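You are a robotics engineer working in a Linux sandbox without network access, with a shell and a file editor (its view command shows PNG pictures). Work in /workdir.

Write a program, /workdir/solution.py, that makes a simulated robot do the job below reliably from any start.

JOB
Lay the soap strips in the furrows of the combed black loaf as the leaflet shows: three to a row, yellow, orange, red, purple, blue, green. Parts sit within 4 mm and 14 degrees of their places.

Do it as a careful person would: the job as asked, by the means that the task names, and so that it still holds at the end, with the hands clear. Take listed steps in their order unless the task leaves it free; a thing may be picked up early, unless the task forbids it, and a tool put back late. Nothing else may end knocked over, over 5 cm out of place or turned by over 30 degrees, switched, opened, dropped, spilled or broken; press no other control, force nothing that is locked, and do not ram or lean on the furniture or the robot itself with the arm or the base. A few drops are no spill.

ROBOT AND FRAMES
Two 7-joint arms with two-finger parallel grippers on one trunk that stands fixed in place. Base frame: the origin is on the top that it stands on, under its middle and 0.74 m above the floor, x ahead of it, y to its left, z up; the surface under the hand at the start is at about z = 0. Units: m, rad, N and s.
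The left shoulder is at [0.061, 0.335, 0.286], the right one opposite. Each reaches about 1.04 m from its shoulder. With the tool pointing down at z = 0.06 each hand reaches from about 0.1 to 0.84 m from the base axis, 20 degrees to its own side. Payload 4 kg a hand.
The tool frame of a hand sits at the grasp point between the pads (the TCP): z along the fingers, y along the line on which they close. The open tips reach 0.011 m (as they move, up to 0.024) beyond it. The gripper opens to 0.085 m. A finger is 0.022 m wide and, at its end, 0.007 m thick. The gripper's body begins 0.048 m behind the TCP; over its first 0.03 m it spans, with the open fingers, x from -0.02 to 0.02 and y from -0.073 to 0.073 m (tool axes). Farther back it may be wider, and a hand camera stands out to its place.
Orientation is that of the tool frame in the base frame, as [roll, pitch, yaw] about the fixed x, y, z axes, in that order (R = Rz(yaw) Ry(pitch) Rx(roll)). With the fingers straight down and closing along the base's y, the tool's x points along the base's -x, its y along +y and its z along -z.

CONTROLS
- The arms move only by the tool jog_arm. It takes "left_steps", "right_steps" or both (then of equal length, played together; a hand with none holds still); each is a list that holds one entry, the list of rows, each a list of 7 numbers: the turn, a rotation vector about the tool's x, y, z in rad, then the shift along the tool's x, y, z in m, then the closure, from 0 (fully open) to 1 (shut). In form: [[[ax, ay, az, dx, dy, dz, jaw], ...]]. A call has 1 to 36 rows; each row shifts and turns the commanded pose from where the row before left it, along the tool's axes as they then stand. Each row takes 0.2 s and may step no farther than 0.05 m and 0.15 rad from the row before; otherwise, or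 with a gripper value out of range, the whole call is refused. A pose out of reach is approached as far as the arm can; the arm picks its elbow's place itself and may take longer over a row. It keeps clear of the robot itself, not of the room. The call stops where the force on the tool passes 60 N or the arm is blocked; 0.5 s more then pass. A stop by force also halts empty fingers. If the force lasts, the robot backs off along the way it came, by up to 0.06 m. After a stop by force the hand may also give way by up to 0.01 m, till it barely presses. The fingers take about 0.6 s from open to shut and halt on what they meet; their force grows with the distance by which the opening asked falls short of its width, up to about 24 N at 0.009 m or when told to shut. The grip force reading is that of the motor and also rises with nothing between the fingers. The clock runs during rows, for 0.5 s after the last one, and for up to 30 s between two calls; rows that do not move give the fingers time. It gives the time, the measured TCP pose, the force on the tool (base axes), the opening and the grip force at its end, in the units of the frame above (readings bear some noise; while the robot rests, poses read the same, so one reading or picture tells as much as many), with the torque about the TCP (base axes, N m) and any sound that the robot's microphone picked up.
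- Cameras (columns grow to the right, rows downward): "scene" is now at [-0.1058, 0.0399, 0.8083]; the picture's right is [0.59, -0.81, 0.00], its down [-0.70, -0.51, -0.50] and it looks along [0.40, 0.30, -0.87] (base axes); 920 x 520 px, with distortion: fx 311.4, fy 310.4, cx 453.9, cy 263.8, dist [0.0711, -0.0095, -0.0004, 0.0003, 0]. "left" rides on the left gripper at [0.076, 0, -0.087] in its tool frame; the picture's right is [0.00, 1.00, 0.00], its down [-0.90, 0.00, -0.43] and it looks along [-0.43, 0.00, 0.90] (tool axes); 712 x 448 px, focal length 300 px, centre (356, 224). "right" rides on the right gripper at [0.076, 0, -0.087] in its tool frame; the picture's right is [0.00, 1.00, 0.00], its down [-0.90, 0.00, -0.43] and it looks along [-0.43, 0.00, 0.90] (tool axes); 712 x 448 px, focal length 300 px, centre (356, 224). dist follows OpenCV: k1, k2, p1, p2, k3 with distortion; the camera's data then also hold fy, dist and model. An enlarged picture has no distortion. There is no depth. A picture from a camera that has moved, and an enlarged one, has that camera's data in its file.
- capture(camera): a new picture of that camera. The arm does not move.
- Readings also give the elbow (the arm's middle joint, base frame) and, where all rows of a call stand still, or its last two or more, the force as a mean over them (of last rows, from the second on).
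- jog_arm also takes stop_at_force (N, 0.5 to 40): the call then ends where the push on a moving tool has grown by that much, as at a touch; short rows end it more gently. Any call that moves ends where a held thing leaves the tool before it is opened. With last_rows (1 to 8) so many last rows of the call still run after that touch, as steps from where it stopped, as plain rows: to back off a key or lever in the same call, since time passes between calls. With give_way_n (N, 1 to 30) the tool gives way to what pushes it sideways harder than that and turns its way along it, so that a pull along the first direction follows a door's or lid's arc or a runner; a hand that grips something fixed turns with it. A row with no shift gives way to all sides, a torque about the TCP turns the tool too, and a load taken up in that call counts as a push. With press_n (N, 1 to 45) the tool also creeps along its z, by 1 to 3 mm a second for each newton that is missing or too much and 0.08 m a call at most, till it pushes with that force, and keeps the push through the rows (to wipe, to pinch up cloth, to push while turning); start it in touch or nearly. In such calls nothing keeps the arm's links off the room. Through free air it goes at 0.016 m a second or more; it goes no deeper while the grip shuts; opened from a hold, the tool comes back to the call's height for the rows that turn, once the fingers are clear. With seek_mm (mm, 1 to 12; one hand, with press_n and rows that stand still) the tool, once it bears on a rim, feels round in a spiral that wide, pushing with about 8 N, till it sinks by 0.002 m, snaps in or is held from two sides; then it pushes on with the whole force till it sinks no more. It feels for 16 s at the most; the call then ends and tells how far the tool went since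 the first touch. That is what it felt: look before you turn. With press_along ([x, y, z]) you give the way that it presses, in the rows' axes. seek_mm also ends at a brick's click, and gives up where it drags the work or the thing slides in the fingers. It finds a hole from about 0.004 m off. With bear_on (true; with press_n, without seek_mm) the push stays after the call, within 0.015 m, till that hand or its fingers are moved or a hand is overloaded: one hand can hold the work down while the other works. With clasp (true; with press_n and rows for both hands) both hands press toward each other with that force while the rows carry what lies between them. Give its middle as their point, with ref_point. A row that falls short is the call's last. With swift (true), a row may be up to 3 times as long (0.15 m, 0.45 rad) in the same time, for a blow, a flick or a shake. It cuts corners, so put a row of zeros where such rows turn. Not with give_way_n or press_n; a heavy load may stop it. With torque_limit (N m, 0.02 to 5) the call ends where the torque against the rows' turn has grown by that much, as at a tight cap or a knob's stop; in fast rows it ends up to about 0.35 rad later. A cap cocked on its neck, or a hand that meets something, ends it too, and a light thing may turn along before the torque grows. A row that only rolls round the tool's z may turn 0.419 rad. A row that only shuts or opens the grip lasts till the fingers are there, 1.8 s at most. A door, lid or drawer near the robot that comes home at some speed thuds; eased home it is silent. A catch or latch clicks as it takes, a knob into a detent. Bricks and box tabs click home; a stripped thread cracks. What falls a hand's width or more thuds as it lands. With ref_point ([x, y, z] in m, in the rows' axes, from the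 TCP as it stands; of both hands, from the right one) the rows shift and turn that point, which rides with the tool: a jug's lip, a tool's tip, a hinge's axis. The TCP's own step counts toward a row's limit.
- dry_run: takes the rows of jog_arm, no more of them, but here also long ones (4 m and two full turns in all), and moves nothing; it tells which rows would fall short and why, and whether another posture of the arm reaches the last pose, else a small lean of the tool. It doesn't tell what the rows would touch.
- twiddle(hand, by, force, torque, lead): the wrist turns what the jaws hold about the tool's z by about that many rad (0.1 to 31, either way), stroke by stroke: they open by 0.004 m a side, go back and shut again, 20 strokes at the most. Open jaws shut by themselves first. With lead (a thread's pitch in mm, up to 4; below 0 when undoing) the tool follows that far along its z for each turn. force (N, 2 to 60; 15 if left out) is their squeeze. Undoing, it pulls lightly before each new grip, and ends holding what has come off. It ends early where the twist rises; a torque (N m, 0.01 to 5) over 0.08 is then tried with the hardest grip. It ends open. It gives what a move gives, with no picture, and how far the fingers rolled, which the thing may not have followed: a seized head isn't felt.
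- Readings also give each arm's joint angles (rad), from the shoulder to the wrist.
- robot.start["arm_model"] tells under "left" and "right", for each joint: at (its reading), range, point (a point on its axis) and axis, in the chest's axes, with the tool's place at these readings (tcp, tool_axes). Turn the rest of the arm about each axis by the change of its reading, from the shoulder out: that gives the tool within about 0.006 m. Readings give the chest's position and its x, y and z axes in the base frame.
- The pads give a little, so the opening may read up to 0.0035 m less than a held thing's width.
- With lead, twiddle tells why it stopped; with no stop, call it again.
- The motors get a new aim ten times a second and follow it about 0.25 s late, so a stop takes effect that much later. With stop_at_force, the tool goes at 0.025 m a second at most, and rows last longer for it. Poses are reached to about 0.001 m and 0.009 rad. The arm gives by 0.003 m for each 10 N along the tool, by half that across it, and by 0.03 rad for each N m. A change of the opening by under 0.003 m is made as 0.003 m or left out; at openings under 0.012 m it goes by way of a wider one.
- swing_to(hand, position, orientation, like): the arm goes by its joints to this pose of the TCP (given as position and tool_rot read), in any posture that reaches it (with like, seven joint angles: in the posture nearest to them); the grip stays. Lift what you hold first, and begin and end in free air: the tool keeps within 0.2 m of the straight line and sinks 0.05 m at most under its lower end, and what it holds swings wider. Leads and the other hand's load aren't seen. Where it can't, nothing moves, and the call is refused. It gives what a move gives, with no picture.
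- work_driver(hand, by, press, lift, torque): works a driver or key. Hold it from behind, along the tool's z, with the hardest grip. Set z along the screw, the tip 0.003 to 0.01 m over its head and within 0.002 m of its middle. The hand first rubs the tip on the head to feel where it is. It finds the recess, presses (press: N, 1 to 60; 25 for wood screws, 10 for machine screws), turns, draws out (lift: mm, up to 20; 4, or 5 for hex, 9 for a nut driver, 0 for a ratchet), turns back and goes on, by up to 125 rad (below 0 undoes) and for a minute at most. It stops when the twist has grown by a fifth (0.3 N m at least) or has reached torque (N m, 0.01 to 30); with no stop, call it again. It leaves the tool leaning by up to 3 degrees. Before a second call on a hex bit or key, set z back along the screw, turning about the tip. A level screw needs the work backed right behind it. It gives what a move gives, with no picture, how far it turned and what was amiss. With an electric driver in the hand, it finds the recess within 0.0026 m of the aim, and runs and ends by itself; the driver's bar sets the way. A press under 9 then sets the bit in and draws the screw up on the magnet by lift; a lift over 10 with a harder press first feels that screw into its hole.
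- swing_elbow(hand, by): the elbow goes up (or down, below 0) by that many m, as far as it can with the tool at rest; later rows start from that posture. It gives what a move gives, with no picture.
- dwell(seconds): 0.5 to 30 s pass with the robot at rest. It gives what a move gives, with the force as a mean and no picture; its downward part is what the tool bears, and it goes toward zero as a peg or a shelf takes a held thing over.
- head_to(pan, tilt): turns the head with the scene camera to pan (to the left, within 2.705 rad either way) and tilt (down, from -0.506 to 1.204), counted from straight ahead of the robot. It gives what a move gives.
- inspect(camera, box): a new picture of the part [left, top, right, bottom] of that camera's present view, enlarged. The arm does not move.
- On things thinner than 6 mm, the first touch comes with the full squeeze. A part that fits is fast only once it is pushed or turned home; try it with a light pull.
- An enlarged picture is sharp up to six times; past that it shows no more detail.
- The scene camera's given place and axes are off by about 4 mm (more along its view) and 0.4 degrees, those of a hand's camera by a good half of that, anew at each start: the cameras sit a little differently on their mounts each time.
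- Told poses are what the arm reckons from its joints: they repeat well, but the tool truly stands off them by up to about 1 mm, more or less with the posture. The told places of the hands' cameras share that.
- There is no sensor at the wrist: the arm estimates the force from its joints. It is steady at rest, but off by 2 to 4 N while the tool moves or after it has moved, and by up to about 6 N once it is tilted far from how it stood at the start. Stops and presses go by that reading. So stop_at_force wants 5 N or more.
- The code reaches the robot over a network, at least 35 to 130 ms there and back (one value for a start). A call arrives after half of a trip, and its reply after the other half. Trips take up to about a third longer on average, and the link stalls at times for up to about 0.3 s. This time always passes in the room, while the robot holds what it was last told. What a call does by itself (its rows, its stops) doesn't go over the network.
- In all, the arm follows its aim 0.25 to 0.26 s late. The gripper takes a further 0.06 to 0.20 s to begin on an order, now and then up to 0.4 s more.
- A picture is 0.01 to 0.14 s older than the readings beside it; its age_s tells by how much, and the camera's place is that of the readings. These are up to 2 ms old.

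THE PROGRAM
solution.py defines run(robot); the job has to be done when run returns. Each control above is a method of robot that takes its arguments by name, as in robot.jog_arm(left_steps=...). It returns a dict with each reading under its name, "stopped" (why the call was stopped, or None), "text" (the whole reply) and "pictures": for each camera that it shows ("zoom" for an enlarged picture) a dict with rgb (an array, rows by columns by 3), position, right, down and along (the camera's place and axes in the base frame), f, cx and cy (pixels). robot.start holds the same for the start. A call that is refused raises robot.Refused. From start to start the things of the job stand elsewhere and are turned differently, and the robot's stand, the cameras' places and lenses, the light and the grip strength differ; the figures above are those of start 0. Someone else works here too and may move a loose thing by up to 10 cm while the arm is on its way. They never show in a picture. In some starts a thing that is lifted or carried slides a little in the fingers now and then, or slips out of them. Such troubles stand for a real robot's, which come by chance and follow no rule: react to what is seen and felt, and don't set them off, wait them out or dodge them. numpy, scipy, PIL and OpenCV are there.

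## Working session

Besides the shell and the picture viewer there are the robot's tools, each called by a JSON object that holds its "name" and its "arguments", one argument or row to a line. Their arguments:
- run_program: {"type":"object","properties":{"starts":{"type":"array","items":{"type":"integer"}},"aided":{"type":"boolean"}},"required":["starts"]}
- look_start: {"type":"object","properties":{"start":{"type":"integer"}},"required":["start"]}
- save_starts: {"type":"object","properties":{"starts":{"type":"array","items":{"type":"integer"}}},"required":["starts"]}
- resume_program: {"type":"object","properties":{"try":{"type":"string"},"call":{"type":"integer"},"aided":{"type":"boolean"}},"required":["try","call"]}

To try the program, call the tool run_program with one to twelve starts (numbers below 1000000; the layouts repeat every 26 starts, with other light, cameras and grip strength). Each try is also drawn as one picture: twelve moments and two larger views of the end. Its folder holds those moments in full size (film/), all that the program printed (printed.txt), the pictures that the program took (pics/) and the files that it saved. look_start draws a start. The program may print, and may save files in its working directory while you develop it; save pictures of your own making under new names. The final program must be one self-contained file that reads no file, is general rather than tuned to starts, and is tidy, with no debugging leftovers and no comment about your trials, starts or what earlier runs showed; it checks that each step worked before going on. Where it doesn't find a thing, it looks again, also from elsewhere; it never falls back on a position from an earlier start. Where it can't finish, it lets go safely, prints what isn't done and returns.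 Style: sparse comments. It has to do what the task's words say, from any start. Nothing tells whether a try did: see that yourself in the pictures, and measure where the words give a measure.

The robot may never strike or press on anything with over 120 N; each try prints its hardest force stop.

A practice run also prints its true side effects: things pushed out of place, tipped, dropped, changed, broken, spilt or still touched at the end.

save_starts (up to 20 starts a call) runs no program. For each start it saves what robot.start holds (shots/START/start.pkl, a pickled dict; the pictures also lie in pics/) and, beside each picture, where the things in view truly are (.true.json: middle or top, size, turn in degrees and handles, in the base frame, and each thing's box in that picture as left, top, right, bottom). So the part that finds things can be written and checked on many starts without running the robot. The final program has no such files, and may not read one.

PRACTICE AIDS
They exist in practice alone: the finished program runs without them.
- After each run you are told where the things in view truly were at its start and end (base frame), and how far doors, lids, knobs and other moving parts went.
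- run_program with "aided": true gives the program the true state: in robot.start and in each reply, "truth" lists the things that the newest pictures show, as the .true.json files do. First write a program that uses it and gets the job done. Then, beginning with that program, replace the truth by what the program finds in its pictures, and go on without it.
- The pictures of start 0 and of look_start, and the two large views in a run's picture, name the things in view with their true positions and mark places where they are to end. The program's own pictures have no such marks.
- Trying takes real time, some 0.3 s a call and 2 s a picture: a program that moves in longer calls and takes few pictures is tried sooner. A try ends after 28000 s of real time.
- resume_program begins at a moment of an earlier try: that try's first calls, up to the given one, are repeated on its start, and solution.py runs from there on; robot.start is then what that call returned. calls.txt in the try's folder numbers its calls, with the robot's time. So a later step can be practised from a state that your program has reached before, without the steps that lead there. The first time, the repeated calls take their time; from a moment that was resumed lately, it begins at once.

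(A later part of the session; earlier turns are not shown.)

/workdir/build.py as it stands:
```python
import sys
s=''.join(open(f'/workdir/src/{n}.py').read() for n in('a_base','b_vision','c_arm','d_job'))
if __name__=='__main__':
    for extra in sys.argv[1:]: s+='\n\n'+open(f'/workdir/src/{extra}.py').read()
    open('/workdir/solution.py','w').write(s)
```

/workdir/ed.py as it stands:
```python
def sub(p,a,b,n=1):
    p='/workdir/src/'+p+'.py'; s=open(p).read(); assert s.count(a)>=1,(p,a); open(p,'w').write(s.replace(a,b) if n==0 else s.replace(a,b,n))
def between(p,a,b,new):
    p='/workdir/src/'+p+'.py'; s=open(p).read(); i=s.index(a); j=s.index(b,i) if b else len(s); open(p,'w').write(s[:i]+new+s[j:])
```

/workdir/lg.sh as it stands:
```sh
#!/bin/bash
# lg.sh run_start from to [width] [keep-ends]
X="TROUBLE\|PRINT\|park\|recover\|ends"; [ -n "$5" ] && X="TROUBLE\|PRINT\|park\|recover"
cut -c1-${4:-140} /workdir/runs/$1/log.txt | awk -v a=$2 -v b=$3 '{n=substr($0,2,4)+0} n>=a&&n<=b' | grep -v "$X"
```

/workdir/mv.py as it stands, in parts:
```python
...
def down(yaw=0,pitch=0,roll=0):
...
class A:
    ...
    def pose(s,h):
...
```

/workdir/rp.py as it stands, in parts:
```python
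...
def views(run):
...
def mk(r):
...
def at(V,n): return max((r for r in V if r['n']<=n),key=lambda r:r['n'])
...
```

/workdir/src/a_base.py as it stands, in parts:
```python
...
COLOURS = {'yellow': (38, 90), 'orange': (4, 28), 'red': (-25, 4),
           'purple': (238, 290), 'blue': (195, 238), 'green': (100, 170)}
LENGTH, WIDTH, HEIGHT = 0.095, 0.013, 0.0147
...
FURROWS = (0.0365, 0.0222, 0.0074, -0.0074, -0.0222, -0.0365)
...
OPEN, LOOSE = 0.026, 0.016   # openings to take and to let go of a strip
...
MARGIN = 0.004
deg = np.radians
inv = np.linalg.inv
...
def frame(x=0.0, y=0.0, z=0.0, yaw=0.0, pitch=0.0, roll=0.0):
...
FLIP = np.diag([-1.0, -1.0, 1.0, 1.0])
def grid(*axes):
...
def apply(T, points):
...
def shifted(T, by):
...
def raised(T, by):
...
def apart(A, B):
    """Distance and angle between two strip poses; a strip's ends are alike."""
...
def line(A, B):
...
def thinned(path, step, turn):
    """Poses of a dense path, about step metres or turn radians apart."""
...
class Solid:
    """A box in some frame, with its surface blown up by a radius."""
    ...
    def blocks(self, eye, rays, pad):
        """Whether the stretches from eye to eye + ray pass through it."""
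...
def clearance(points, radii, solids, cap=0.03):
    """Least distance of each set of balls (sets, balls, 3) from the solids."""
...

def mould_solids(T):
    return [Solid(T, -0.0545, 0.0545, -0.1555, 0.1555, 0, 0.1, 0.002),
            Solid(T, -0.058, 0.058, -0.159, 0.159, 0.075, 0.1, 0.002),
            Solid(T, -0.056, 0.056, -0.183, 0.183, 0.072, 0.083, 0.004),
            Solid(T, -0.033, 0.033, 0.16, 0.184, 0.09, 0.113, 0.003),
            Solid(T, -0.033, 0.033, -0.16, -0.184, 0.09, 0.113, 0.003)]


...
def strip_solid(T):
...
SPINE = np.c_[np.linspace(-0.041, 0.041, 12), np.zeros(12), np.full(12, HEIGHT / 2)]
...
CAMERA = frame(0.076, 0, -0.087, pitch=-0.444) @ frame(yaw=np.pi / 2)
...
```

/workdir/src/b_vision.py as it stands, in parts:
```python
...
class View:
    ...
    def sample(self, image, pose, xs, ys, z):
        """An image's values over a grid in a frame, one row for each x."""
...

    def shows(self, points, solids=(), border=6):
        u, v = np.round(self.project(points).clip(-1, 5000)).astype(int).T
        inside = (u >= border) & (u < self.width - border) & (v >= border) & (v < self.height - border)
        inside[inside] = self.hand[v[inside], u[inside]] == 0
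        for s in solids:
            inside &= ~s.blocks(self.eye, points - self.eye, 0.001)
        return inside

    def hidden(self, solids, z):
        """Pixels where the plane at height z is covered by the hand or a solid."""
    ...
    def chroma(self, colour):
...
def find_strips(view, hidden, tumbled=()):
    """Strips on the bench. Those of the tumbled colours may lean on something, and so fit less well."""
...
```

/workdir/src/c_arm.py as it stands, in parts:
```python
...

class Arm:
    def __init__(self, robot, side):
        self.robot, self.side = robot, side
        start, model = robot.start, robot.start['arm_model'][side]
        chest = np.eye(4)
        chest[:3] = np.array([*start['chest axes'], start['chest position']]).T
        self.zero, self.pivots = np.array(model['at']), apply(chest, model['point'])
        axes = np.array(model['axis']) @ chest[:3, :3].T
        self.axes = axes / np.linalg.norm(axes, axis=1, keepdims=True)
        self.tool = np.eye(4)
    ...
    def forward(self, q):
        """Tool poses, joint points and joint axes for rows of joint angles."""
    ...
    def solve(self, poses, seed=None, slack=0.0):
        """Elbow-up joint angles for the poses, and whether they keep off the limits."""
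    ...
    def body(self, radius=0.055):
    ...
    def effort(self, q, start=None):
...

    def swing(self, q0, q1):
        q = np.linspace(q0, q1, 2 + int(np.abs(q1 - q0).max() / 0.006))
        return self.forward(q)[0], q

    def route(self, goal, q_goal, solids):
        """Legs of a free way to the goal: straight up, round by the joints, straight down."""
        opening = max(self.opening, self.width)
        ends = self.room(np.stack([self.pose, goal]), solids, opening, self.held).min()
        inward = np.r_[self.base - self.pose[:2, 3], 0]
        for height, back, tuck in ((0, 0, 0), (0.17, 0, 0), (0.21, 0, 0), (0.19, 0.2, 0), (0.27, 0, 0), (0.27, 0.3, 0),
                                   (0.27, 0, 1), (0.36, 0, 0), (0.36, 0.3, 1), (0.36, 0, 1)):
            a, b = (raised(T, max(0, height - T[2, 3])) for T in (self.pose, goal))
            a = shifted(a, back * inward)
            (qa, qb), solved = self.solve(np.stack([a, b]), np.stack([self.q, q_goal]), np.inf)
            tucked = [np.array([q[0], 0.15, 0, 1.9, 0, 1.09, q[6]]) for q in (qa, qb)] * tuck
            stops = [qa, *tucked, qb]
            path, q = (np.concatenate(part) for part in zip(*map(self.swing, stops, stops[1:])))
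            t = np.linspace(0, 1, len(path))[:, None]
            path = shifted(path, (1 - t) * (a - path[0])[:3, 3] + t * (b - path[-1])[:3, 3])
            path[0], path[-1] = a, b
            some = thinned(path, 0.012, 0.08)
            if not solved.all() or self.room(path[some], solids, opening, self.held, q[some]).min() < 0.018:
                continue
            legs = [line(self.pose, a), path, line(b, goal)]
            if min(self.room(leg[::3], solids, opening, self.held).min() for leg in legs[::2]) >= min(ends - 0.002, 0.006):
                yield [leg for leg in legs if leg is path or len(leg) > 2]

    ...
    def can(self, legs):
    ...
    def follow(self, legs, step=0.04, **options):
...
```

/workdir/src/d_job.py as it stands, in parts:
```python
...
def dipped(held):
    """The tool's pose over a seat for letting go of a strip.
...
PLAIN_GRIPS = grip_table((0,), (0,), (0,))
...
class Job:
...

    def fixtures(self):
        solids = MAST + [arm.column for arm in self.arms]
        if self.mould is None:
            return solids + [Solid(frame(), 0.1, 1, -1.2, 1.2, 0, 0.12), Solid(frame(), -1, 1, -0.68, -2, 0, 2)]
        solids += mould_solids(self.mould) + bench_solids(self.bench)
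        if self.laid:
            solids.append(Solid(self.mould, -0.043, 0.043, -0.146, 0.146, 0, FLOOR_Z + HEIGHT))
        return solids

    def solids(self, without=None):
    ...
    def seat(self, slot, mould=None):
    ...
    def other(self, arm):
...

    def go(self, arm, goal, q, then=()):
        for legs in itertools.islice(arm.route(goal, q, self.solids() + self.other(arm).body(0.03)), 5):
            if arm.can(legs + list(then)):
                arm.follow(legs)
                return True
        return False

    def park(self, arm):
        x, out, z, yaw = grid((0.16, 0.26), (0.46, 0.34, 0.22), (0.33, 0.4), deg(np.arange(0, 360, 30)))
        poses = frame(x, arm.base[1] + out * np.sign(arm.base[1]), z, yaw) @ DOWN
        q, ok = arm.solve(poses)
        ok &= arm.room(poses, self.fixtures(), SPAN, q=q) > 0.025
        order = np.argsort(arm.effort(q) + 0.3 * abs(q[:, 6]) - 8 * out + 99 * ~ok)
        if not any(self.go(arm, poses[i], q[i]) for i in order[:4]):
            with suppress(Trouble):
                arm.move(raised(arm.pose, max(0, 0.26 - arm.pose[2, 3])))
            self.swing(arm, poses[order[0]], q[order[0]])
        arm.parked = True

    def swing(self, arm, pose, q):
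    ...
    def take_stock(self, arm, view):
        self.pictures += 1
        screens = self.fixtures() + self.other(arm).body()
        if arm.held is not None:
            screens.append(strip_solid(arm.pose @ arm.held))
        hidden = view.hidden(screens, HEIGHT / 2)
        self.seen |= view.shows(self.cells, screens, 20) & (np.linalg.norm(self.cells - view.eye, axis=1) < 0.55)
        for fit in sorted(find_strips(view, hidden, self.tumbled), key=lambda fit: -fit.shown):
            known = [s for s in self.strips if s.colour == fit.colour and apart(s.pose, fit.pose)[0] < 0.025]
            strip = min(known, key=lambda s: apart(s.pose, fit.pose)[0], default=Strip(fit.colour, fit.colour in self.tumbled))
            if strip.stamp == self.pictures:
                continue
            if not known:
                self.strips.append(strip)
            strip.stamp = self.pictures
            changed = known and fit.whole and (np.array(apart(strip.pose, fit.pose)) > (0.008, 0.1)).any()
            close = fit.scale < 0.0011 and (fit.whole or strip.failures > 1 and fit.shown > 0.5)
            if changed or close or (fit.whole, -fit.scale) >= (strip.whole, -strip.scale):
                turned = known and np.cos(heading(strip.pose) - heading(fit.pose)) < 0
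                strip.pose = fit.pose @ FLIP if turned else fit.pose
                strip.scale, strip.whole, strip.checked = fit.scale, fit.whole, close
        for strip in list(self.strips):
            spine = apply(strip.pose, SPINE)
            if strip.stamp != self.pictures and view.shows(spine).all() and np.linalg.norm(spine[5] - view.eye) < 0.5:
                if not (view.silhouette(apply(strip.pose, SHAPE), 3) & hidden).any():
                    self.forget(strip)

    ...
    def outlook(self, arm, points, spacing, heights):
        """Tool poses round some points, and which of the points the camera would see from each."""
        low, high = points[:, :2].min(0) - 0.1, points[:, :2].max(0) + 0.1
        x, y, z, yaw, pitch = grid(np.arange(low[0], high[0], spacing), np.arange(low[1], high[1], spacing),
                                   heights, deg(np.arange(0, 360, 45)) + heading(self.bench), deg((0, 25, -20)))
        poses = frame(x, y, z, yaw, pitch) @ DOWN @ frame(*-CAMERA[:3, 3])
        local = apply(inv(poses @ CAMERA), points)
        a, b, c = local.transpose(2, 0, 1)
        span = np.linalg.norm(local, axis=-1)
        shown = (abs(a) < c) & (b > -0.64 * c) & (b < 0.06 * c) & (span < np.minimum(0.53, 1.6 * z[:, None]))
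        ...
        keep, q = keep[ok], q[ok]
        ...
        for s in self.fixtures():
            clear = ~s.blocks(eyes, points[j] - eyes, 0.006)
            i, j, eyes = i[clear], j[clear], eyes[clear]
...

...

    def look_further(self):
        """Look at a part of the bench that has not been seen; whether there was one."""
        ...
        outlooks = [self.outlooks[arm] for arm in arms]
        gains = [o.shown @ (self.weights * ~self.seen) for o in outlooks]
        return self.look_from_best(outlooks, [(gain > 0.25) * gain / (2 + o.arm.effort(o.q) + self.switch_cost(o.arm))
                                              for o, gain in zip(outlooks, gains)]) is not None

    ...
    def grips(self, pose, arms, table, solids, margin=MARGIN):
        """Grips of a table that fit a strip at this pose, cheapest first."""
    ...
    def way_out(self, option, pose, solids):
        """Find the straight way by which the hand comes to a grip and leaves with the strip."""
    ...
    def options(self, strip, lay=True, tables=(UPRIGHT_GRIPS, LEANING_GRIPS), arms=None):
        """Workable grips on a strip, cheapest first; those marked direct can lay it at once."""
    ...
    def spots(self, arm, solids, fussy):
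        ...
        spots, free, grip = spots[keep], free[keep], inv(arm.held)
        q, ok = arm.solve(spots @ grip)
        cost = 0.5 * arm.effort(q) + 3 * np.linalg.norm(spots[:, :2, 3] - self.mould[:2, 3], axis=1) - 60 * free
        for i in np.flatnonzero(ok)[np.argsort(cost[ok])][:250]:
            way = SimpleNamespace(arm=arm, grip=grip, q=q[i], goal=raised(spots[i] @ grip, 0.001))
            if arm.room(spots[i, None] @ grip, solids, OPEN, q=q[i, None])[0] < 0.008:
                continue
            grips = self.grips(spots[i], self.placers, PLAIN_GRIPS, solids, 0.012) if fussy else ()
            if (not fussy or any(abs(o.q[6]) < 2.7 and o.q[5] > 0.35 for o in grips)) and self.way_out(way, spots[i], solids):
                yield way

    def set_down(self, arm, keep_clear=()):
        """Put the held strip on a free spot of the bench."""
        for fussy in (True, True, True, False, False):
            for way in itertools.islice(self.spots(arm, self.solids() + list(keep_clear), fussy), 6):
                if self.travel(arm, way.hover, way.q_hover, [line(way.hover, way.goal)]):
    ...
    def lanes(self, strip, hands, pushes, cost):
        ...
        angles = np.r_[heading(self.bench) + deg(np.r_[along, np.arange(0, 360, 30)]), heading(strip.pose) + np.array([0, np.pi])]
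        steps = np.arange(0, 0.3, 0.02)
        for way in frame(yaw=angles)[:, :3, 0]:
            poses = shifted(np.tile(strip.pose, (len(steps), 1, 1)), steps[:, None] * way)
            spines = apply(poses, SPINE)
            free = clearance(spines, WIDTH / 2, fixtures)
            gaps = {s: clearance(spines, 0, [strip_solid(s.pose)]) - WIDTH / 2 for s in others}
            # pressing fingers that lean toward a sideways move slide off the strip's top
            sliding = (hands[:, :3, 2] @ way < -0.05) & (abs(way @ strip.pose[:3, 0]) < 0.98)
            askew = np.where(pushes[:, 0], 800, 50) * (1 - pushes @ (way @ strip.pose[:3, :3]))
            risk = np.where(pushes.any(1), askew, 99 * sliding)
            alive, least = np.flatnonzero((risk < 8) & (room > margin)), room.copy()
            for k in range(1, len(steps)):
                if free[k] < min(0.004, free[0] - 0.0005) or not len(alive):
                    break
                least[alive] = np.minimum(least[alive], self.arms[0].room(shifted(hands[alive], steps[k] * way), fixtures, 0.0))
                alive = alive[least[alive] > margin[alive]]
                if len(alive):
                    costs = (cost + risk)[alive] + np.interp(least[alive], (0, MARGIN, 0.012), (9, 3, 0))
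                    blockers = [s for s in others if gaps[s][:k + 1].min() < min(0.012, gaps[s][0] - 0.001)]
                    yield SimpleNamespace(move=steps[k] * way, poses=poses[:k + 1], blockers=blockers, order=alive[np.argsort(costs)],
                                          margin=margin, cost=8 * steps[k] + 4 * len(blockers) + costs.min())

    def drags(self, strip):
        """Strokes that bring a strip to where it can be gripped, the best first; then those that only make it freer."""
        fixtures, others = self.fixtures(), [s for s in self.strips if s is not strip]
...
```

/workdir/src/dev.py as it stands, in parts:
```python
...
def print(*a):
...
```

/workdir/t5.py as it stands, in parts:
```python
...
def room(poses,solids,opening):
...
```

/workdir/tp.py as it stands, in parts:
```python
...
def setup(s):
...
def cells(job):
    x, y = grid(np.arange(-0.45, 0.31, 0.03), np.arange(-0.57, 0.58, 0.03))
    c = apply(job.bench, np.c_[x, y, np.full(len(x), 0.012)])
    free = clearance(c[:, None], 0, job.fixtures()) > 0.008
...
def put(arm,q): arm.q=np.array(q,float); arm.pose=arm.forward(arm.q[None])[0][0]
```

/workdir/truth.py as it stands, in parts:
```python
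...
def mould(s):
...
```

```bash
cd /workdir && cat > e5.py <<'E'
from ed import *
between('d_job','''        for way in frame(yaw=angles)''','''    def drags(self''','''        for way in frame(yaw=angles)[:, :3, 0]:
            poses = shifted(np.tile(strip.pose, (len(steps), 1, 1)), steps[:, None] * way)
            spines, local = apply(poses, SPINE), way @ strip.pose[:3, :3]
            free = clearance(spines, WIDTH / 2, fixtures)
            rubs = free < min(0.004, free[0] - 0.0005)
            gaps = {s: clearance(spines, 0, [strip_solid(s.pose)]) - WIDTH / 2 for s in others}
            # pressing fingers that lean toward a sideways move slide off the strip's top
            sliding = (hands[:, :3, 2] @ way < -0.05) & (abs(local[0]) < 0.98)
            risk = np.where(pushes.any(1), np.where(pushes[:, 0], 800, 50) * (1 - pushes @ local), 99 * sliding)
            alive, least = np.flatnonzero((risk < 8) & (room > margin)), room.copy()
            for k in range(1, len(steps)):
                if rubs[k] and abs(local[0]) > 0.8 or not len(alive):   # moved sideways, it turns past what it meets
                    break
                least[alive] = np.minimum(least[alive], self.arms[0].room(shifted(hands[alive], steps[k] * way), fixtures, 0.0))
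                alive = alive[least[alive] > margin[alive]]
                if len(alive) and not rubs[k]:
                    costs = (cost + risk)[alive] + np.interp(least[alive], (0, MARGIN, 0.012), (9, 3, 0))
                    blockers = [s for s in others if gaps[s][:k + 1].min() < min(0.012, gaps[s][0] - 0.001)]
                    yield SimpleNamespace(move=steps[k] * way, poses=poses[:k + 1], blockers=blockers, margin=margin,
                                          order=alive[np.argsort(costs)],
                                          cost=8 * steps[k] + 4 * len(blockers) + 6 * rubs[:k].any() + costs.min())

''')
sub('d_job','steps = np.arange(0, 0.3, 0.02)','steps = np.arange(0, 0.33, 0.02)')
sub('a_base','-0.1555, 0.1555, 0, 0.1','-0.153, 0.153, 0, 0.1')
E
python e5.py && python build.py; export OMP_NUM_THREADS=1 OPENBLAS_NUM_THREADS=1; (timeout 560 python t2.py 17 40 1 & timeout 560 python t2.py 2 40 1 & wait)
```

```text
17 hook[0.01 0.08] 0.024 0.18 171 -> [0.035 0.259]
2 hook[0.01 0.08] 0.024 0.18 171 -> [0.035 0.259]
17 push[-0.1  0. ] 0 0.165 0 -> [-0.1    0.165]
2 push[-0.1  0. ] 0 0.165 0 -> [-0.1    0.165]
2 push[-0.06 -0.01] 0 -0.17 5 -> [-0.06  -0.175]
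17 push[-0.06 -0.01] 0 -0.17 5 -> [-0.06  -0.175]
2 NONE 0.01 0.172 -8 -> [0.01  0.172]
17 NONE 0.01 0.172 -8 -> [0.01  0.172]
2 drag[ 0.   -0.08] 0.03 -0.175 10 -> [ 0.03  -0.255]
17 drag[ 0.   -0.08] 0.03 -0.175 10 -> [ 0.03  -0.255]
2 NONE 0.147 0.123 113 -> [0.147 0.123]
2 NONE 0.141 0.047 56 -> [0.141 0.047]
17 NONE 0.006 -0.165 5 -> [ 0.006 -0.165]
17 NONE 0.149 -0.149 46 -> [ 0.149 -0.149]
2 {'hook[0.01 0.08]': 1, 'push[-0.1  0. ]': 1, 'push[-0.06 -0.01]': 1, 'NONE': 3, 'drag[ 0.   -0.08]': 1, 'drag': 22, 'drag drag': 5, 'rake': 3, 'push': 3} cpu 2.5 6.8
17 {'hook[0.01 0.08]': 1, 'push[-0.1  0. ]': 1, 'push[-0.06 -0.01]': 1, 'NONE': 3, 'drag[ 0.   -0.08]': 1, 'push': 2, 'drag': 20, 'drag drag': 6, 'hook': 1, 'rake': 4} cpu 2.8 6.7
```

```bash
cd /workdir && cat > e6.py <<'E'
from ed import *
sub('a_base','''def mould_solids(T):
    return [Solid(T, -0.0545, 0.0545, -0.153, 0.153, 0, 0.1, 0.002),''','''def mould_solids(T, wires=0.0045):
    """The mould with the wires of its cradle, the cradle's two rails and its handles."""
    return [Solid(T, -0.05 - wires, 0.05 + wires, -0.153, 0.153, 0, 0.1, 0.002),''')
sub('d_job','def fixtures(self):','def fixtures(self, **detail):')
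sub('d_job','solids += mould_solids(self.mould) + bench','solids += mould_solids(self.mould, **detail) + bench')
sub('d_job','screens = self.fixtures() + self.other(arm).body()','screens = self.fixtures(wires=0) + self.other(arm).body()')
sub('d_job','''        x, y = grid(np.arange(-0.45, 0.31, 0.03), np.arange(-0.57, 0.58, 0.03))
''','''        x, y = np.hstack([grid(np.arange(-0.45, 0.31, 0.03), np.arange(-0.57, 0.58, 0.03)),
                          grid((-0.066, 0.066), np.arange(-0.15, 0.16, 0.03)), grid((-0.03, 0, 0.03), (-0.166, 0.166))])
''')
E
python e6.py && python build.py; cat > t12.py <<'E'
from rp import *
import tp
for run,lo in [('030_start18',0),('030_start19',490),('030_start17',0),('030_start25',0)]:
    job=tp.setup(int(run.split('start')[1])); n=0
    for r in views(run):
        if r['box'] is not None or r['mould'] is None or r['n']<lo or r['cast'] is None: continue
        job.mould,job.bench,job.laid=r['mould'],r['bench'],r['laid']
        for t in r['truth']:
            p=apply(inv(job.mould),[t['centre']])[0]
            if p[2]<.02 and (abs(p[0])<.08 and abs(p[1])<.195):
                eye=apply(inv(job.mould),[(r['pose']@CAMERA)[:3,3]])[0]
                if np.linalg.norm(eye-p)>.36 or r['held'] is not None: continue
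                v=mk(r); P=frame(*t['centre'][:2],0,deg(t['yaw']))
                S=job.fixtures(wires=0)
                vis=v.shows(apply(P,SPINE),S).mean()
                if vis<.5: continue
                n+=1
                if n%3 and run!='030_start18' or n>24: continue
                F=[f for f in find_strips(v,v.hidden(S,HEIGHT/2)) if apart(f.pose,P)[0]<.03]
                print(run[-2:],r['n'],t['name'][:6],p.round(3),t.get('tilt'),'eye',eye.round(2),'vis',vis.round(2),*[(np.round((f.pose[:2,3]-P[:2,3])*1000,1),round(f.shown,2),bool(f.whole),round(f.scale*1000,1)) for f in F])
E
python t12.py 2>&1 | sed 's/np.float64//g; s/array//g'
```

```text
18 398 blue s [-0.063 -0.099  0.007] 0 eye [-0.06 -0.05  0.32] vis 1.0
18 579 blue s [-0.063 -0.099  0.007] 0 eye [-0.06  0.    0.32] vis 1.0
18 862 blue s [-0.063 -0.099  0.007] 0 eye [-0.06  0.    0.32] vis 1.0
19 502 green  [-0.074 -0.092  0.007] 0 eye [-0.21 -0.01  0.21] vis 0.75 (([-0.6, -0.1]), (0.77), False, (0.9))
19 541 green  [-0.074 -0.092  0.007] 0 eye [-0.09 -0.15  0.2 ] vis 1.0 (([ 0. , -0.3]), (1.0), True, (0.7))
19 552 green  [-0.074 -0.099  0.007] 0 eye [-0.18 -0.1   0.23] vis 1.0 (([ 0.9, -0.1]), (1.0), True, (0.8))
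19 733 green  [-0.08  -0.094  0.006] 90 eye [-0.24 -0.09  0.23] vis 1.0 (([ 0. , -0.3]), (1.0), True, (0.9))
19 744 green  [-0.08  -0.094  0.006] 90 eye [-0.18 -0.09  0.23] vis 1.0 (([ 0.2, -0.5]), (1.0), True, (0.8))
19 757 green  [-0.079 -0.094  0.006] 90 eye [-0.25 -0.1   0.23] vis 1.0 (([-0.6, -0.2]), (1.0), True, (0.9))
19 768 green  [-0.079 -0.094  0.006] 90 eye [-0.18 -0.09  0.23] vis 1.0 (([-0.2, -0.1]), (1.0), True, (0.8))
19 787 green  [-0.079 -0.094  0.006] 90 eye [-0.25 -0.09  0.23] vis 1.0 (([-0.1, -0.2]), (1.0), True, (0.9))
17 266 purple [0.024 0.179 0.007] 0 eye [0.07 0.27 0.21] vis 0.83 (([2.1, 1.2]), (0.99), False, (0.8))
17 289 purple [0.024 0.179 0.007] 0 eye [0.06 0.25 0.2 ] vis 1.0 (([1.7, 1. ]), (1.0), True, (0.7))
17 298 purple [0.024 0.179 0.007] 0 eye [0.18 0.29 0.27] vis 1.0 (([0.4, 1.4]), (1.0), True, (1.1))
17 307 purple [0.024 0.179 0.007] 0 eye [-0.03  0.29  0.2 ] vis 1.0 (([1.3, 1.1]), (1.0), True, (0.8))
17 316 purple [0.024 0.179 0.007] 0 eye [0.1  0.27 0.28] vis 1.0 (([2.1, 0.1]), (1.0), True, (1.0))
17 328 purple [0.024 0.179 0.007] 0 eye [0.1  0.29 0.2 ] vis 1.0 (([2.2, 0.9]), (1.0), True, (0.8))
17 336 purple [0.024 0.179 0.007] 0 eye [0.06 0.29 0.27] vis 1.0 (([2. , 0.3]), (1.0), True, (1.0))
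17 351 purple [0.023 0.18  0.007] 0 eye [0.1  0.32 0.27] vis 1.0 (([1.8, 0.4]), (1.0), True, (1.0))
25 95 yellow [-0.044  0.188  0.007] 0 eye [-0.1   0.26  0.28] vis 1.0 (([ 1.2, -0.1]), (1.0), True, (1.0))
25 104 yellow [-0.044  0.188  0.007] 0 eye [-0.01  0.26  0.27] vis 1.0 (([0.9, 0.4]), (1.0), True, (0.9))
25 111 yellow [-0.044  0.188  0.007] 0 eye [-0.01  0.26  0.27] vis 1.0 (([1. , 0.3]), (1.0), True, (0.9))
25 122 yellow [-0.044  0.188  0.007] 0 eye [-0.1   0.26  0.2 ] vis 1.0 (([ 1.2, -0.6]), (1.0), True, (0.7))
25 133 yellow [-0.044  0.188  0.007] 0 eye [-0.01  0.26  0.28] vis 1.0 (([ 0.5, -0. ]), (1.0), True, (1.0))
25 145 yellow [-0.044  0.188  0.007] 0 eye [-0.01  0.26  0.2 ] vis 1.0 (([ 0.3, -0. ]), (1.0), True, (0.7))
25 154 yellow [-0.044  0.188  0.007] 0 eye [-0.1   0.29  0.28] vis 1.0 (([ 0.8, -0.7]), (1.0), True, (1.0))
25 167 yellow [-0.044  0.188  0.007] 0 eye [-0.01  0.26  0.2 ] vis 1.0 (([ 0.4, -0. ]), (1.0), True, (0.7))
```

```bash
cd /workdir && cat > e7.py <<'E'
from ed import *
sub('b_vision','def shows(self, points, solids=(), border=6):','def shows(self, points, solids=(), border=6, pad=0.001):')
sub('b_vision','s.blocks(self.eye, points - self.eye, 0.001)','s.blocks(self.eye, points - self.eye, pad)')
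sub('d_job','view.shows(self.cells, screens, 20)','view.shows(self.cells, screens, 20, 0.007)')
sub('d_job','points[j] - eyes, 0.006)','points[j] - eyes, 0.008)')
E
python e7.py && python build.py; sed -i 's/    x, y = grid(np.arange(-0.45, 0.31, 0.03), np.arange(-0.57, 0.58, 0.03))/    x, y = np.hstack([grid(np.arange(-0.45, 0.31, 0.03), np.arange(-0.57, 0.58, 0.03)), grid((-0.066, 0.066), np.arange(-0.15, 0.16, 0.03)), grid((-0.03, 0, 0.03), (-0.166, 0.166))])/' tp.py
cat > t13.py <<'E'
from tp import *
S=list(map(int,sys.argv[1:])); ims=[]
for s in S:
    job=setup(s); cells(job); job.laid={(0,0)}
    im=np.full((450,600,3),255,np.uint8)
    px=lambda p:np.round(np.c_[300-p[:,1]*500,180-p[:,0]*500]).astype(np.int32)
    M=inv(job.mould)
    for c,w in zip(px(apply(M,job.cells)),job.weights): cv2.circle(im,tuple(c),2,(200,255,200) if w>.5 else (220,220,220),-1)
    cv2.polylines(im,[px(np.array([(.052,.154),(.052,-.154),(-.052,-.154),(-.052,.154)]))],True,(0,0,255))
    for a in job.arms: cv2.circle(im,tuple(px(apply(M,[[*a.base,0]]))[0]),24,(0,0,0))
    cv2.circle(im,tuple(px(apply(M,[[0,0,0]]))[0]),24,(0,0,0))
    for n,t in enumerate(list(job.strips)):
        o=next(job.options(t),None)
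        if o is None or not o.direct: continue
        arm=o.arm; put(arm,o.q_hover); arm.held=o.held if o.held[0,0]>0 else o.held@FLIP; arm.opening=0; arm.width=.013
        slot=(list(COLOURS).index(t.colour),n%3)
        G=np.stack([shifted(raised(job.seat(slot)@turn@dipped(arm.held),.015),-(FURROWS[slot[0]]+.1)*job.mould[:3,0]) for turn in(np.eye(4),FLIP)])
        q,ok=arm.solve(G); i=np.argmin(arm.effort(q)+2*(abs(q[:,6])>2.6)+99*~ok)
        legs=next(job.routes(arm,G[i],q[i]) if hasattr(job,'routes') else arm.route(G[i],q[i],job.solids(without=t)),None) if ok[i] else None
        if legs is None: print(s,'no route',ok); arm.held=None; continue
        P=(M@np.concatenate(legs)@arm.held)[:,:3,3]
        cv2.polylines(im,[px(P)],False,(255,0,0) if P[:,2].max()<.13 else (0,128,255) if P[:,2].max()<.2 else (255,0,255)); cv2.circle(im,tuple(px(P)[0]),3,(0,0,0),-1)
        arm.held=None
    cv2.putText(im,str(s),(5,20),0,.6,(0,0,0)); ims.append(im)
cv2.imwrite('t.png',np.vstack([np.hstack(ims[i:i+2]) for i in range(0,len(ims),2)]))
E
python t13.py 1 2 17 18 19 25
```

```text
1 no route [ True  True]
```

View /workdir/t.png

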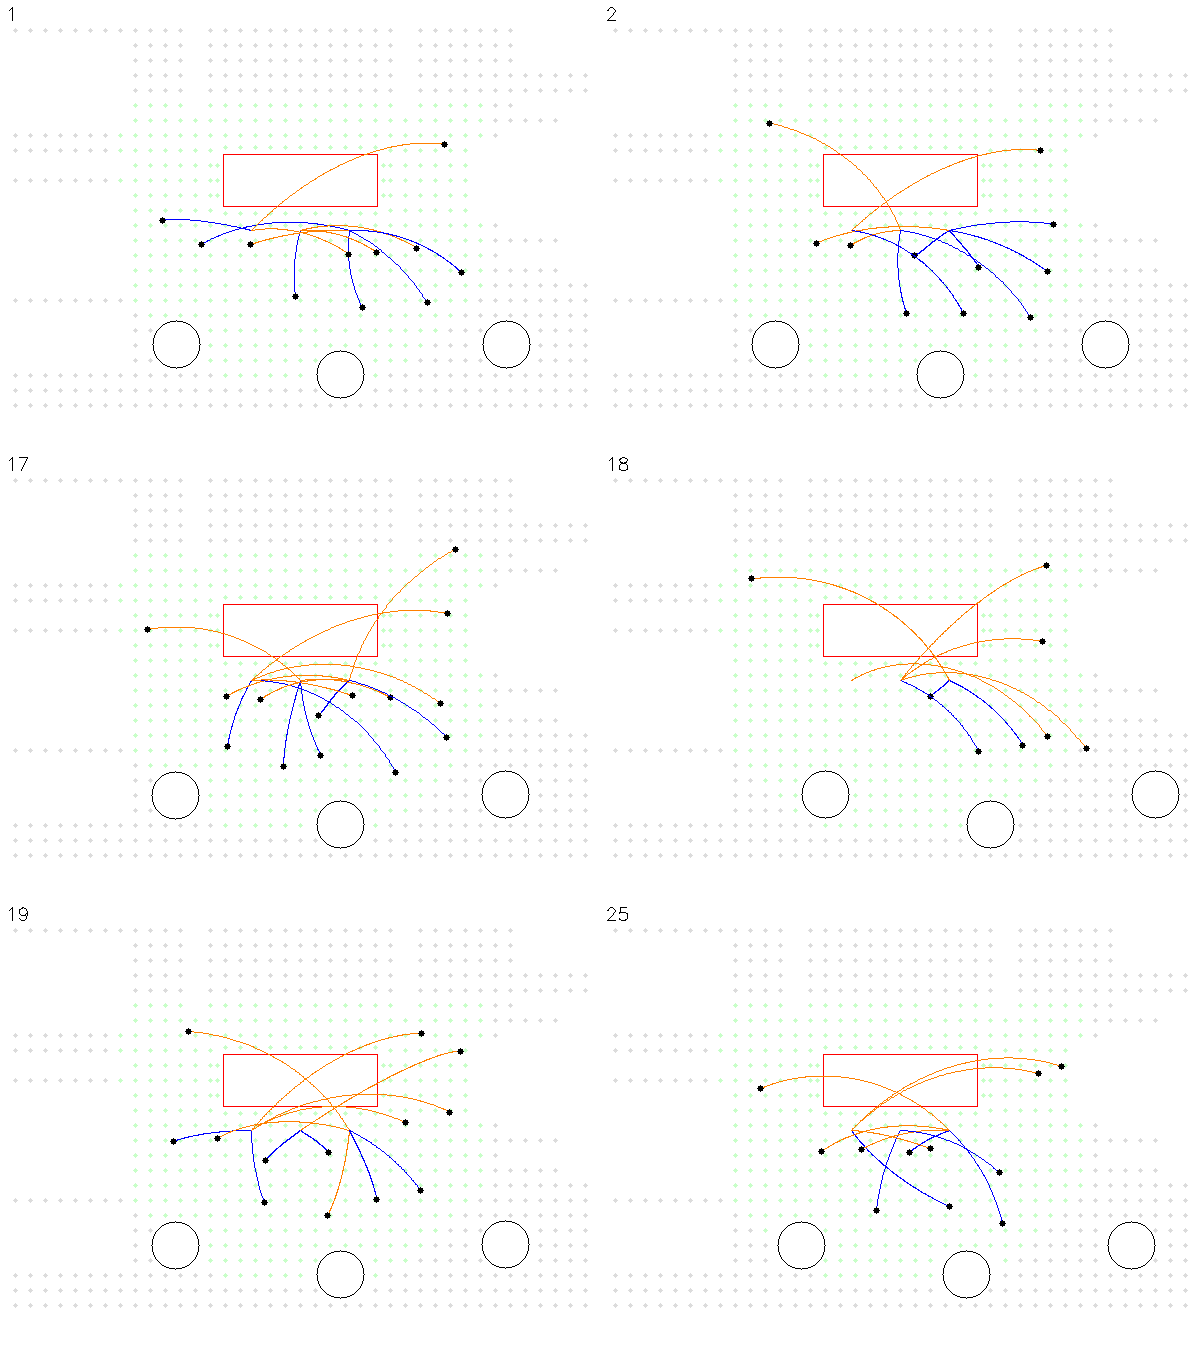

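```bash
cd /workdir && cat > e8.py <<'E'
from ed import *
between('c_arm','    def swing(self, q0, q1):','            legs = [line(self.pose, a), path','''    def across(self, a, b, stops, via):
        """A dense path from a to b, with its joint angles: through the stops of the joints, or straight by the corners in via."""
        q = np.concatenate([np.linspace(q0, q1, 150 + int(np.abs(q1 - q0).max() / 0.006)) for q0, q1 in zip(stops, stops[1:])])
        path, t = self.forward(q)[0], np.linspace(0, 1, len(q))
        path = shifted(path, np.outer(1 - t, (a - path[0])[:3, 3]) + np.outer(t, (b - path[-1])[:3, 3]))
        if via is not None:
            corners = np.array([a[:3, 3], *[(x, y, max(a[2, 3], b[2, 3])) for x, y, _ in via], b[:3, 3]])
            run = np.r_[0, np.cumsum(np.linalg.norm(np.diff(corners, axis=0), axis=1))]
            path[:, :3, 3] = np.transpose([np.interp(t * run[-1], run, c) for c in corners.T])
        path[0], path[-1] = a, b
        return path, q

    def route(self, goal, q_goal, solids, via=None):
        """Legs of free ways to the goal: straight up, across, straight down."""
        opening = max(self.opening, self.width)
        ends = self.room(np.stack([self.pose, goal]), solids, opening, self.held).min()
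        inward = np.r_[self.base - self.pose[:2, 3], 0]
        for height, back, tuck in ROUTES if via is None else ROUTES[:3]:
            a, b = (raised(T, max(0, height - T[2, 3])) for T in (self.pose, goal))
            a = shifted(a, back * inward)
            (qa, qb), solved = self.solve(np.stack([a, b]), np.stack([self.q, q_goal]), np.inf)
            tucked = [np.array([q[0], 0.15, 0, 1.9, 0, 1.09, q[6]]) for q in (qa, qb)] * tuck
            path, q = self.across(a, b, [qa, *tucked, qb], via)
            some = thinned(path, 0.012, 0.08)
            q, solved = (q[some], solved) if via is None else self.solve(path[some], q[some], 0.05)
            if not solved.all() or self.room(path[some], solids, opening, self.held, q).min() < 0.018:
                continue
''')
sub('c_arm','''class Arm:
''','''# Ways to get across: least height, share of the way drawn back toward the shoulder first, whether the arm is tucked in.
ROUTES = ((0, 0, 0), (0.17, 0, 0), (0.21, 0, 0), (0.19, 0.2, 0), (0.27, 0, 0), (0.27, 0.3, 0),
          (0.27, 0, 1), (0.36, 0, 0), (0.36, 0.3, 1), (0.36, 0, 1))


class Arm:
''')
between('d_job','    def go(self, arm','    def park(self','''    def routes(self, arm, goal, q):
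        """Ways to the goal. A strip is carried round the near side of the mould rather than over it."""
        solids = self.solids() + self.other(arm).body(0.03)
        if arm.held is not None:
            u, v, _ = apply(inv(self.mould), [arm.pose[:3, 3], goal[:3, 3]]).T
            wide = np.where(abs(v) < 0.16, v, np.copysign(np.maximum(abs(v), 0.235), v))
            corners = np.c_[(-0.115, -0.115), wide, (0, 0)][(u > -0.09) & (v.min() < 0.2 and v.max() > -0.2)]
            yield from arm.route(goal, q, solids, apply(self.mould, corners))
        yield from arm.route(goal, q, solids)

    def go(self, arm, goal, q, then=()):
        for legs in itertools.islice(self.routes(arm, goal, q), 6):
            if arm.can(legs + list(then)):
                arm.follow(legs)
                return True
        return False

''')
between('d_job','''        q, ok = arm.solve(spots @ grip)
''','''    def set_down(self''','''        q, ok = arm.solve(spots @ grip)
        spots, free, q = spots[ok], free[ok], q[ok]
        cost = 0.5 * arm.effort(q) + 3 * np.linalg.norm(spots[:, :2, 3] - self.mould[:2, 3], axis=1) - 60 * free
        if fussy:
            cost += 99 * ~np.any([placer.solve(spots @ plain, slack=-0.15)[1]
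                                  for placer in self.placers for plain in PLAIN_GRIPS[0]], 0)
        for i in np.argsort(cost)[:min(250, (cost < 50).sum())]:
            way = SimpleNamespace(arm=arm, grip=grip, q=q[i], goal=raised(spots[i] @ grip, 0.001))
            if (arm.room(spots[i, None] @ grip, solids, OPEN, q=q[i, None])[0] > 0.008
                    and (not fussy or self.grips(spots[i], self.placers, PLAIN_GRIPS, solids, 0.012))
                    and self.way_out(way, spots[i], solids)):
                yield way

''')
sub('d_job','for fussy in (True, True, True, False, False):','for fussy in (True, True, False, False):')
sub('d_job','''        gains = [o.shown @ (self.weights * ~self.seen) for o in outlooks]
''','''        gains = [o.shown @ (self.weights * ~self.seen) * (o.arm.held is None or self.over_bench(o.poses)) for o in outlooks]
''')
sub('d_job','''    def look_further(self):''','''    def over_bench(self, poses):
        """Whether a strip that slipped from a hand at these poses would fall on the open bench."""
        room = clearance(poses[:, None, :3, 3] * (1, 1, 0), 0, self.fixtures(), 0.1)
        return (room > 0.05) & (poses[:, 2, 3] < 0.25) & (np.linalg.norm(poses[:, None, :2, 3] - self.cells[self.weights == 1, :2], axis=-1).min(1) < 0.025)

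    def look_further(self):''')
E
python e8.py && python build.py && sed -i "s/for n,t in enumerate(list(job.strips)):/put(job.arms[0],[1.5,.3,0,1.5,0,1.2,0]); put(job.arms[1],[-1.5,.3,0,1.5,0,1.2,0]); home=[a.q for a in job.arms]\n    for n,t in enumerate(list(job.strips)):\n        for a,h in zip(job.arms,home): put(a,h)/" t13.py && time python t13.py 1 2 17 18 19 25
```

```text
1 no route [ True  True]
1 no route [ True  True]
1 no route [ True  True]
1 no route [ True  True]
1 no route [ True  True]
2 no route [ True  True]
2 no route [ True  True]
17 no route [ True  True]
17 no route [ True  True]
17 no route [ True  True]
17 no route [ True  True]
19 no route [ True  True]
19 no route [ True  True]
19 no route [ True  True]
19 no route [ True  True]
25 no route [ True  True]
25 no route [ True  True]
25 no route [ True  True]
25 no route [ True  True]
real	0m7.903s
user	0m8.050s
sys	0m0.028s
```

View /workdir/t.png

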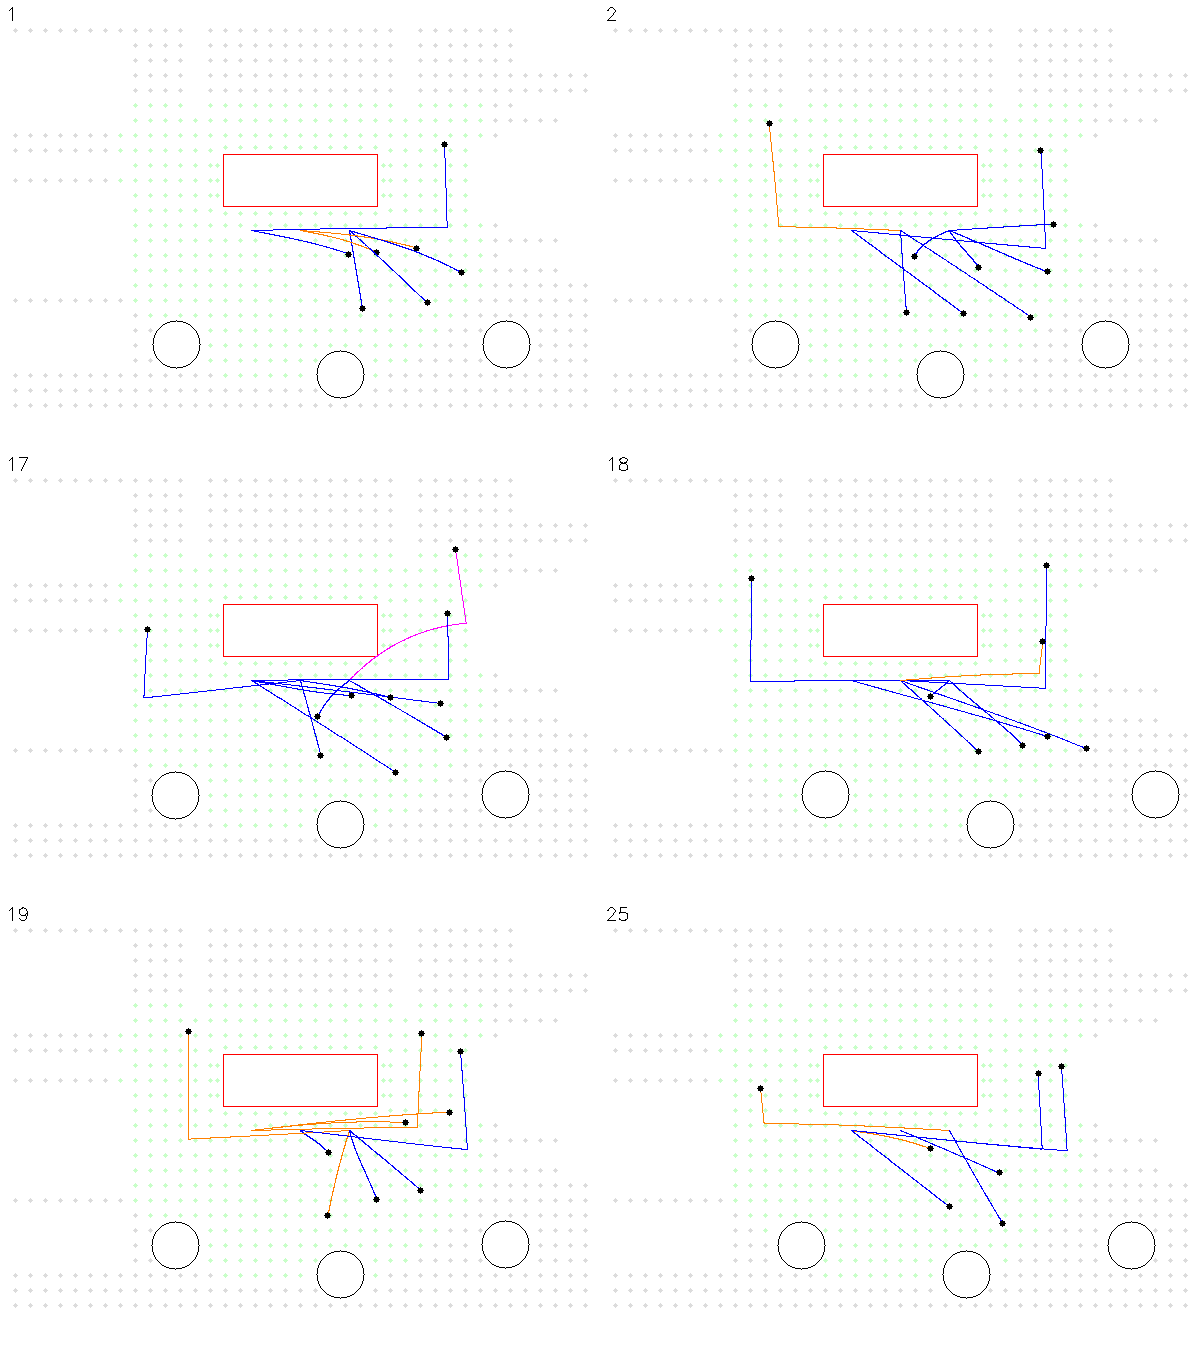

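```bash
cd /workdir && sed -i "s/put(job.arms\[0\],\[1.5,.3,0,1.5,0,1.2,0\]); put(job.arms\[1\],\[-1.5,.3,0,1.5,0,1.2,0\])/[put(a,a.solve((frame(.2,a.base[1]+.4*np.sign(a.base[1]),.35)@DOWN)[None])[0][0]) for a in job.arms]/" t13.py && python t13.py 1 2 17 18 19 25
./lg.sh 030_start39 190 215 170; ./lg.sh 030_start20 200 225 170; ./lg.sh 030_start17 336 352 150;  ./lg.sh 030_start17 655 675 150
```

```text
1 no route [ True  True]
[ 191  262.9]   -> <left direct=True gap=18 w=0.0129 at=0.012 p=0 r=0> held [0.0121 0.0002] q [-0.948  0.264 -0.182  2.304  0.075  0.579  1.847]
[ 191  262.9] lay <left direct=True gap=18 w=0.0129 at=0.012 p=0 r=0> (1, 0)
[ 201  272.6]   POSTURE ROLLED False True [12.9  3.   5.2] 0.4 true [ 0.1 -0.8] z 0.099 yaw -90.0 tilt 0
[ 201  272.6]   judge (1, 0) False true [ 0.1 -2.4] z 0.099 yaw -90.0 tilt 0
[ 201  272.6] tidy_loaf
[ 207  278.2]   ASTRAY orange (array([ 0.0221, -0.0978,  0.0972]), np.float64(89.0), 'true [-0.1 -2.9] z 0.099 yaw -90.0 tilt 0')
[ 207  278.2] mend list orange ndarray 0
[ 210  282.0]   ASTRAY orange (array([ 0.0218, -0.0993,  0.0941]), np.float64(90.0), 'true [ 0.2 -1.4] z 0.099 yaw -90.0 tilt 0')
[ 212  282.0]   POSTURE ROLLED False True [13.3  3.2  5.1] 0.2 true [-0.2 -0.9] z 0.099 yaw -90.0 tilt 0
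[ 212  282.0]   judge (1, 0) False true [-0.2 -2.7] z 0.099 yaw -90.0 tilt 0
[ 212  282.0] retrieve left orange ndarray
[ 212  282.0] shove left ndarray ndarray
[ 206  305.9]   POSTURE ROLLED False False [13.   1.7  4.7] 0.4 true [-0.6  1.1] z 0.099 yaw -89.0 tilt 0
[ 206  305.9]   judge (1, 0) False true [-0.6  0.3] z 0.099 yaw -89.0 tilt 0
[ 206  305.9] tidy_loaf
[ 212  312.6]   ASTRAY orange (array([ 0.0217, -0.0995,  0.0922]), np.float64(90.0), 'true [-0.4  0.8] z 0.099 yaw -89.0 tilt 0')
[ 212  312.6] mend list orange ndarray 0
[ 215  316.7]   ASTRAY orange (array([ 0.022 , -0.0998,  0.0919]), np.float64(90.0), 'true [-0.7  1.1] z 0.099 yaw -89.0 tilt 0')
[ 217  316.7]   POSTURE ROLLED False False [12.9  1.6  4.7] 0.1 true [-0.9  1.1] z 0.099 yaw -89.0 tilt 0
[ 217  316.7]   judge (1, 0) False true [-0.9 -0.7] z 0.099 yaw -89.0 tilt 0
[ 217  316.7] retrieve left orange ndarray
[ 217  316.7] shove left ndarray ndarray
[ 336  478.4] pick purple(0.415,0.261,172)
[ 336  478.4] drag purple(0.415,0.261,172)
[ 336  478.4] rake purple(0.415,0.261,172)
[ 336  478.4] look_at purple(0.415,0.261,172) left
[ 339  486.8] refind_mould left
[ 345  494.6] pick purple(0.415,0.261,172)
[ 345  494.6] drag purple(0.415,0.261,172)
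[ 345  494.6] rake purple(0.415,0.261,172)
[ 345  494.6] look_at purple(0.415,0.261,172) left
[ 351  507.5] pick purple(0.415,0.261,171)
[ 351  507.5] drag purple(0.415,0.261,171)
[ 351  507.5] rake purple(0.415,0.261,171)
[ 351  507.5] look_at purple(0.415,0.261,171) left
[ 657  983.2] pick purple(0.415,0.261,171)
[ 657  983.2] drag purple(0.415,0.261,171)
[ 657  983.2] rake purple(0.415,0.261,171)
[ 657  983.2] look_at purple(0.415,0.261,171) left
[ 660  992.3] refind_mould left
[ 666 1000.2] forget purple(0.415,0.261,171)
[ 666 1000.2] survey
[ 669 1005.8]   known 1 seen 0.69 True purple(0.414,0.262,172)
[ 669 1005.8] pick purple(0.414,0.262,172)
[ 669 1005.8] drag purple(0.414,0.262,172)
[ 669 1005.8] rake purple(0.414,0.262,172)
[ 669 1005.8] look_at purple(0.414,0.262,172) left
[ 672 1016.4] refind_mould left
```

```bash
cd /workdir && cat tz.py | head -40; cat > t14.py <<'E'
from rp import *
ims=[]
for run,n in [('030_start39',201),('030_start20',206)]:
    r=at(views(run),n); v=mk(r); pose=r['strip']
    xs,ys=np.arange(-0.055,0.055,0.0001),np.arange(-0.013,0.013,0.0001)
    im=np.stack([v.sample(v.rgb[...,k],pose,xs,ys,HEIGHT/2).T for k in (2,1,0)],-1)
    ch=v.sample(v.chroma('orange'),pose,xs,ys,HEIGHT/2).T
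    ims+= [im,np.repeat(ch[...,None],3,2)]
cv2.imwrite('t.png',np.vstack(ims).clip(0,255).astype(np.uint8))
E
python t14.py
```

```text
from rp import *
import rp,collections
def label(r):
    T=[t for t in r['truth'] if t['name'].startswith(r['colour']) and np.linalg.norm(t['centre'][:2]-r['strip'][:2,3])<.012]
    return T[0]['tilt'] if len(T)==1 else None
def data():
    D=[r for r in pickle.load(open('roll.pkl','rb')) if r['kind']=='hover']
    for s in range(17,26):
        for r in views(f'028_start{s}'):
            if r.get('kind')=='posture':
                r['state']=label(r)
                if r['state'] is not None: D.append(r)
    return D
if __name__=='__main__':
    D=data(); pickle.dump(D,open('post.pkl','wb'))
    print(collections.Counter((r['state'],r['strip'][2,3]>.05) for r in D))
    tiles={0:[],180:[]}
    for r in D:
        if r['state'] in(0,180) and r['colour']=='yellow':
            v=mk(r); xs, ys = np.arange(-0.052, 0.052, 0.00025), np.arange(-0.011, 0.011, 0.00025)
            tiles[r['state']].append(np.stack([v.sample(v.rgb[...,c],r['strip'],xs,ys,.01) for c in(2,1,0)],-1))
    print({k:len(v) for k,v in tiles.items()})
    rows=[np.hstack((t[::max(1,len(t)//16)]+[0*t[0]]*16)[:16]) for t in tiles.values()]
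    cv2.imwrite('t.png',np.vstack(rows).astype(np.uint8))
```

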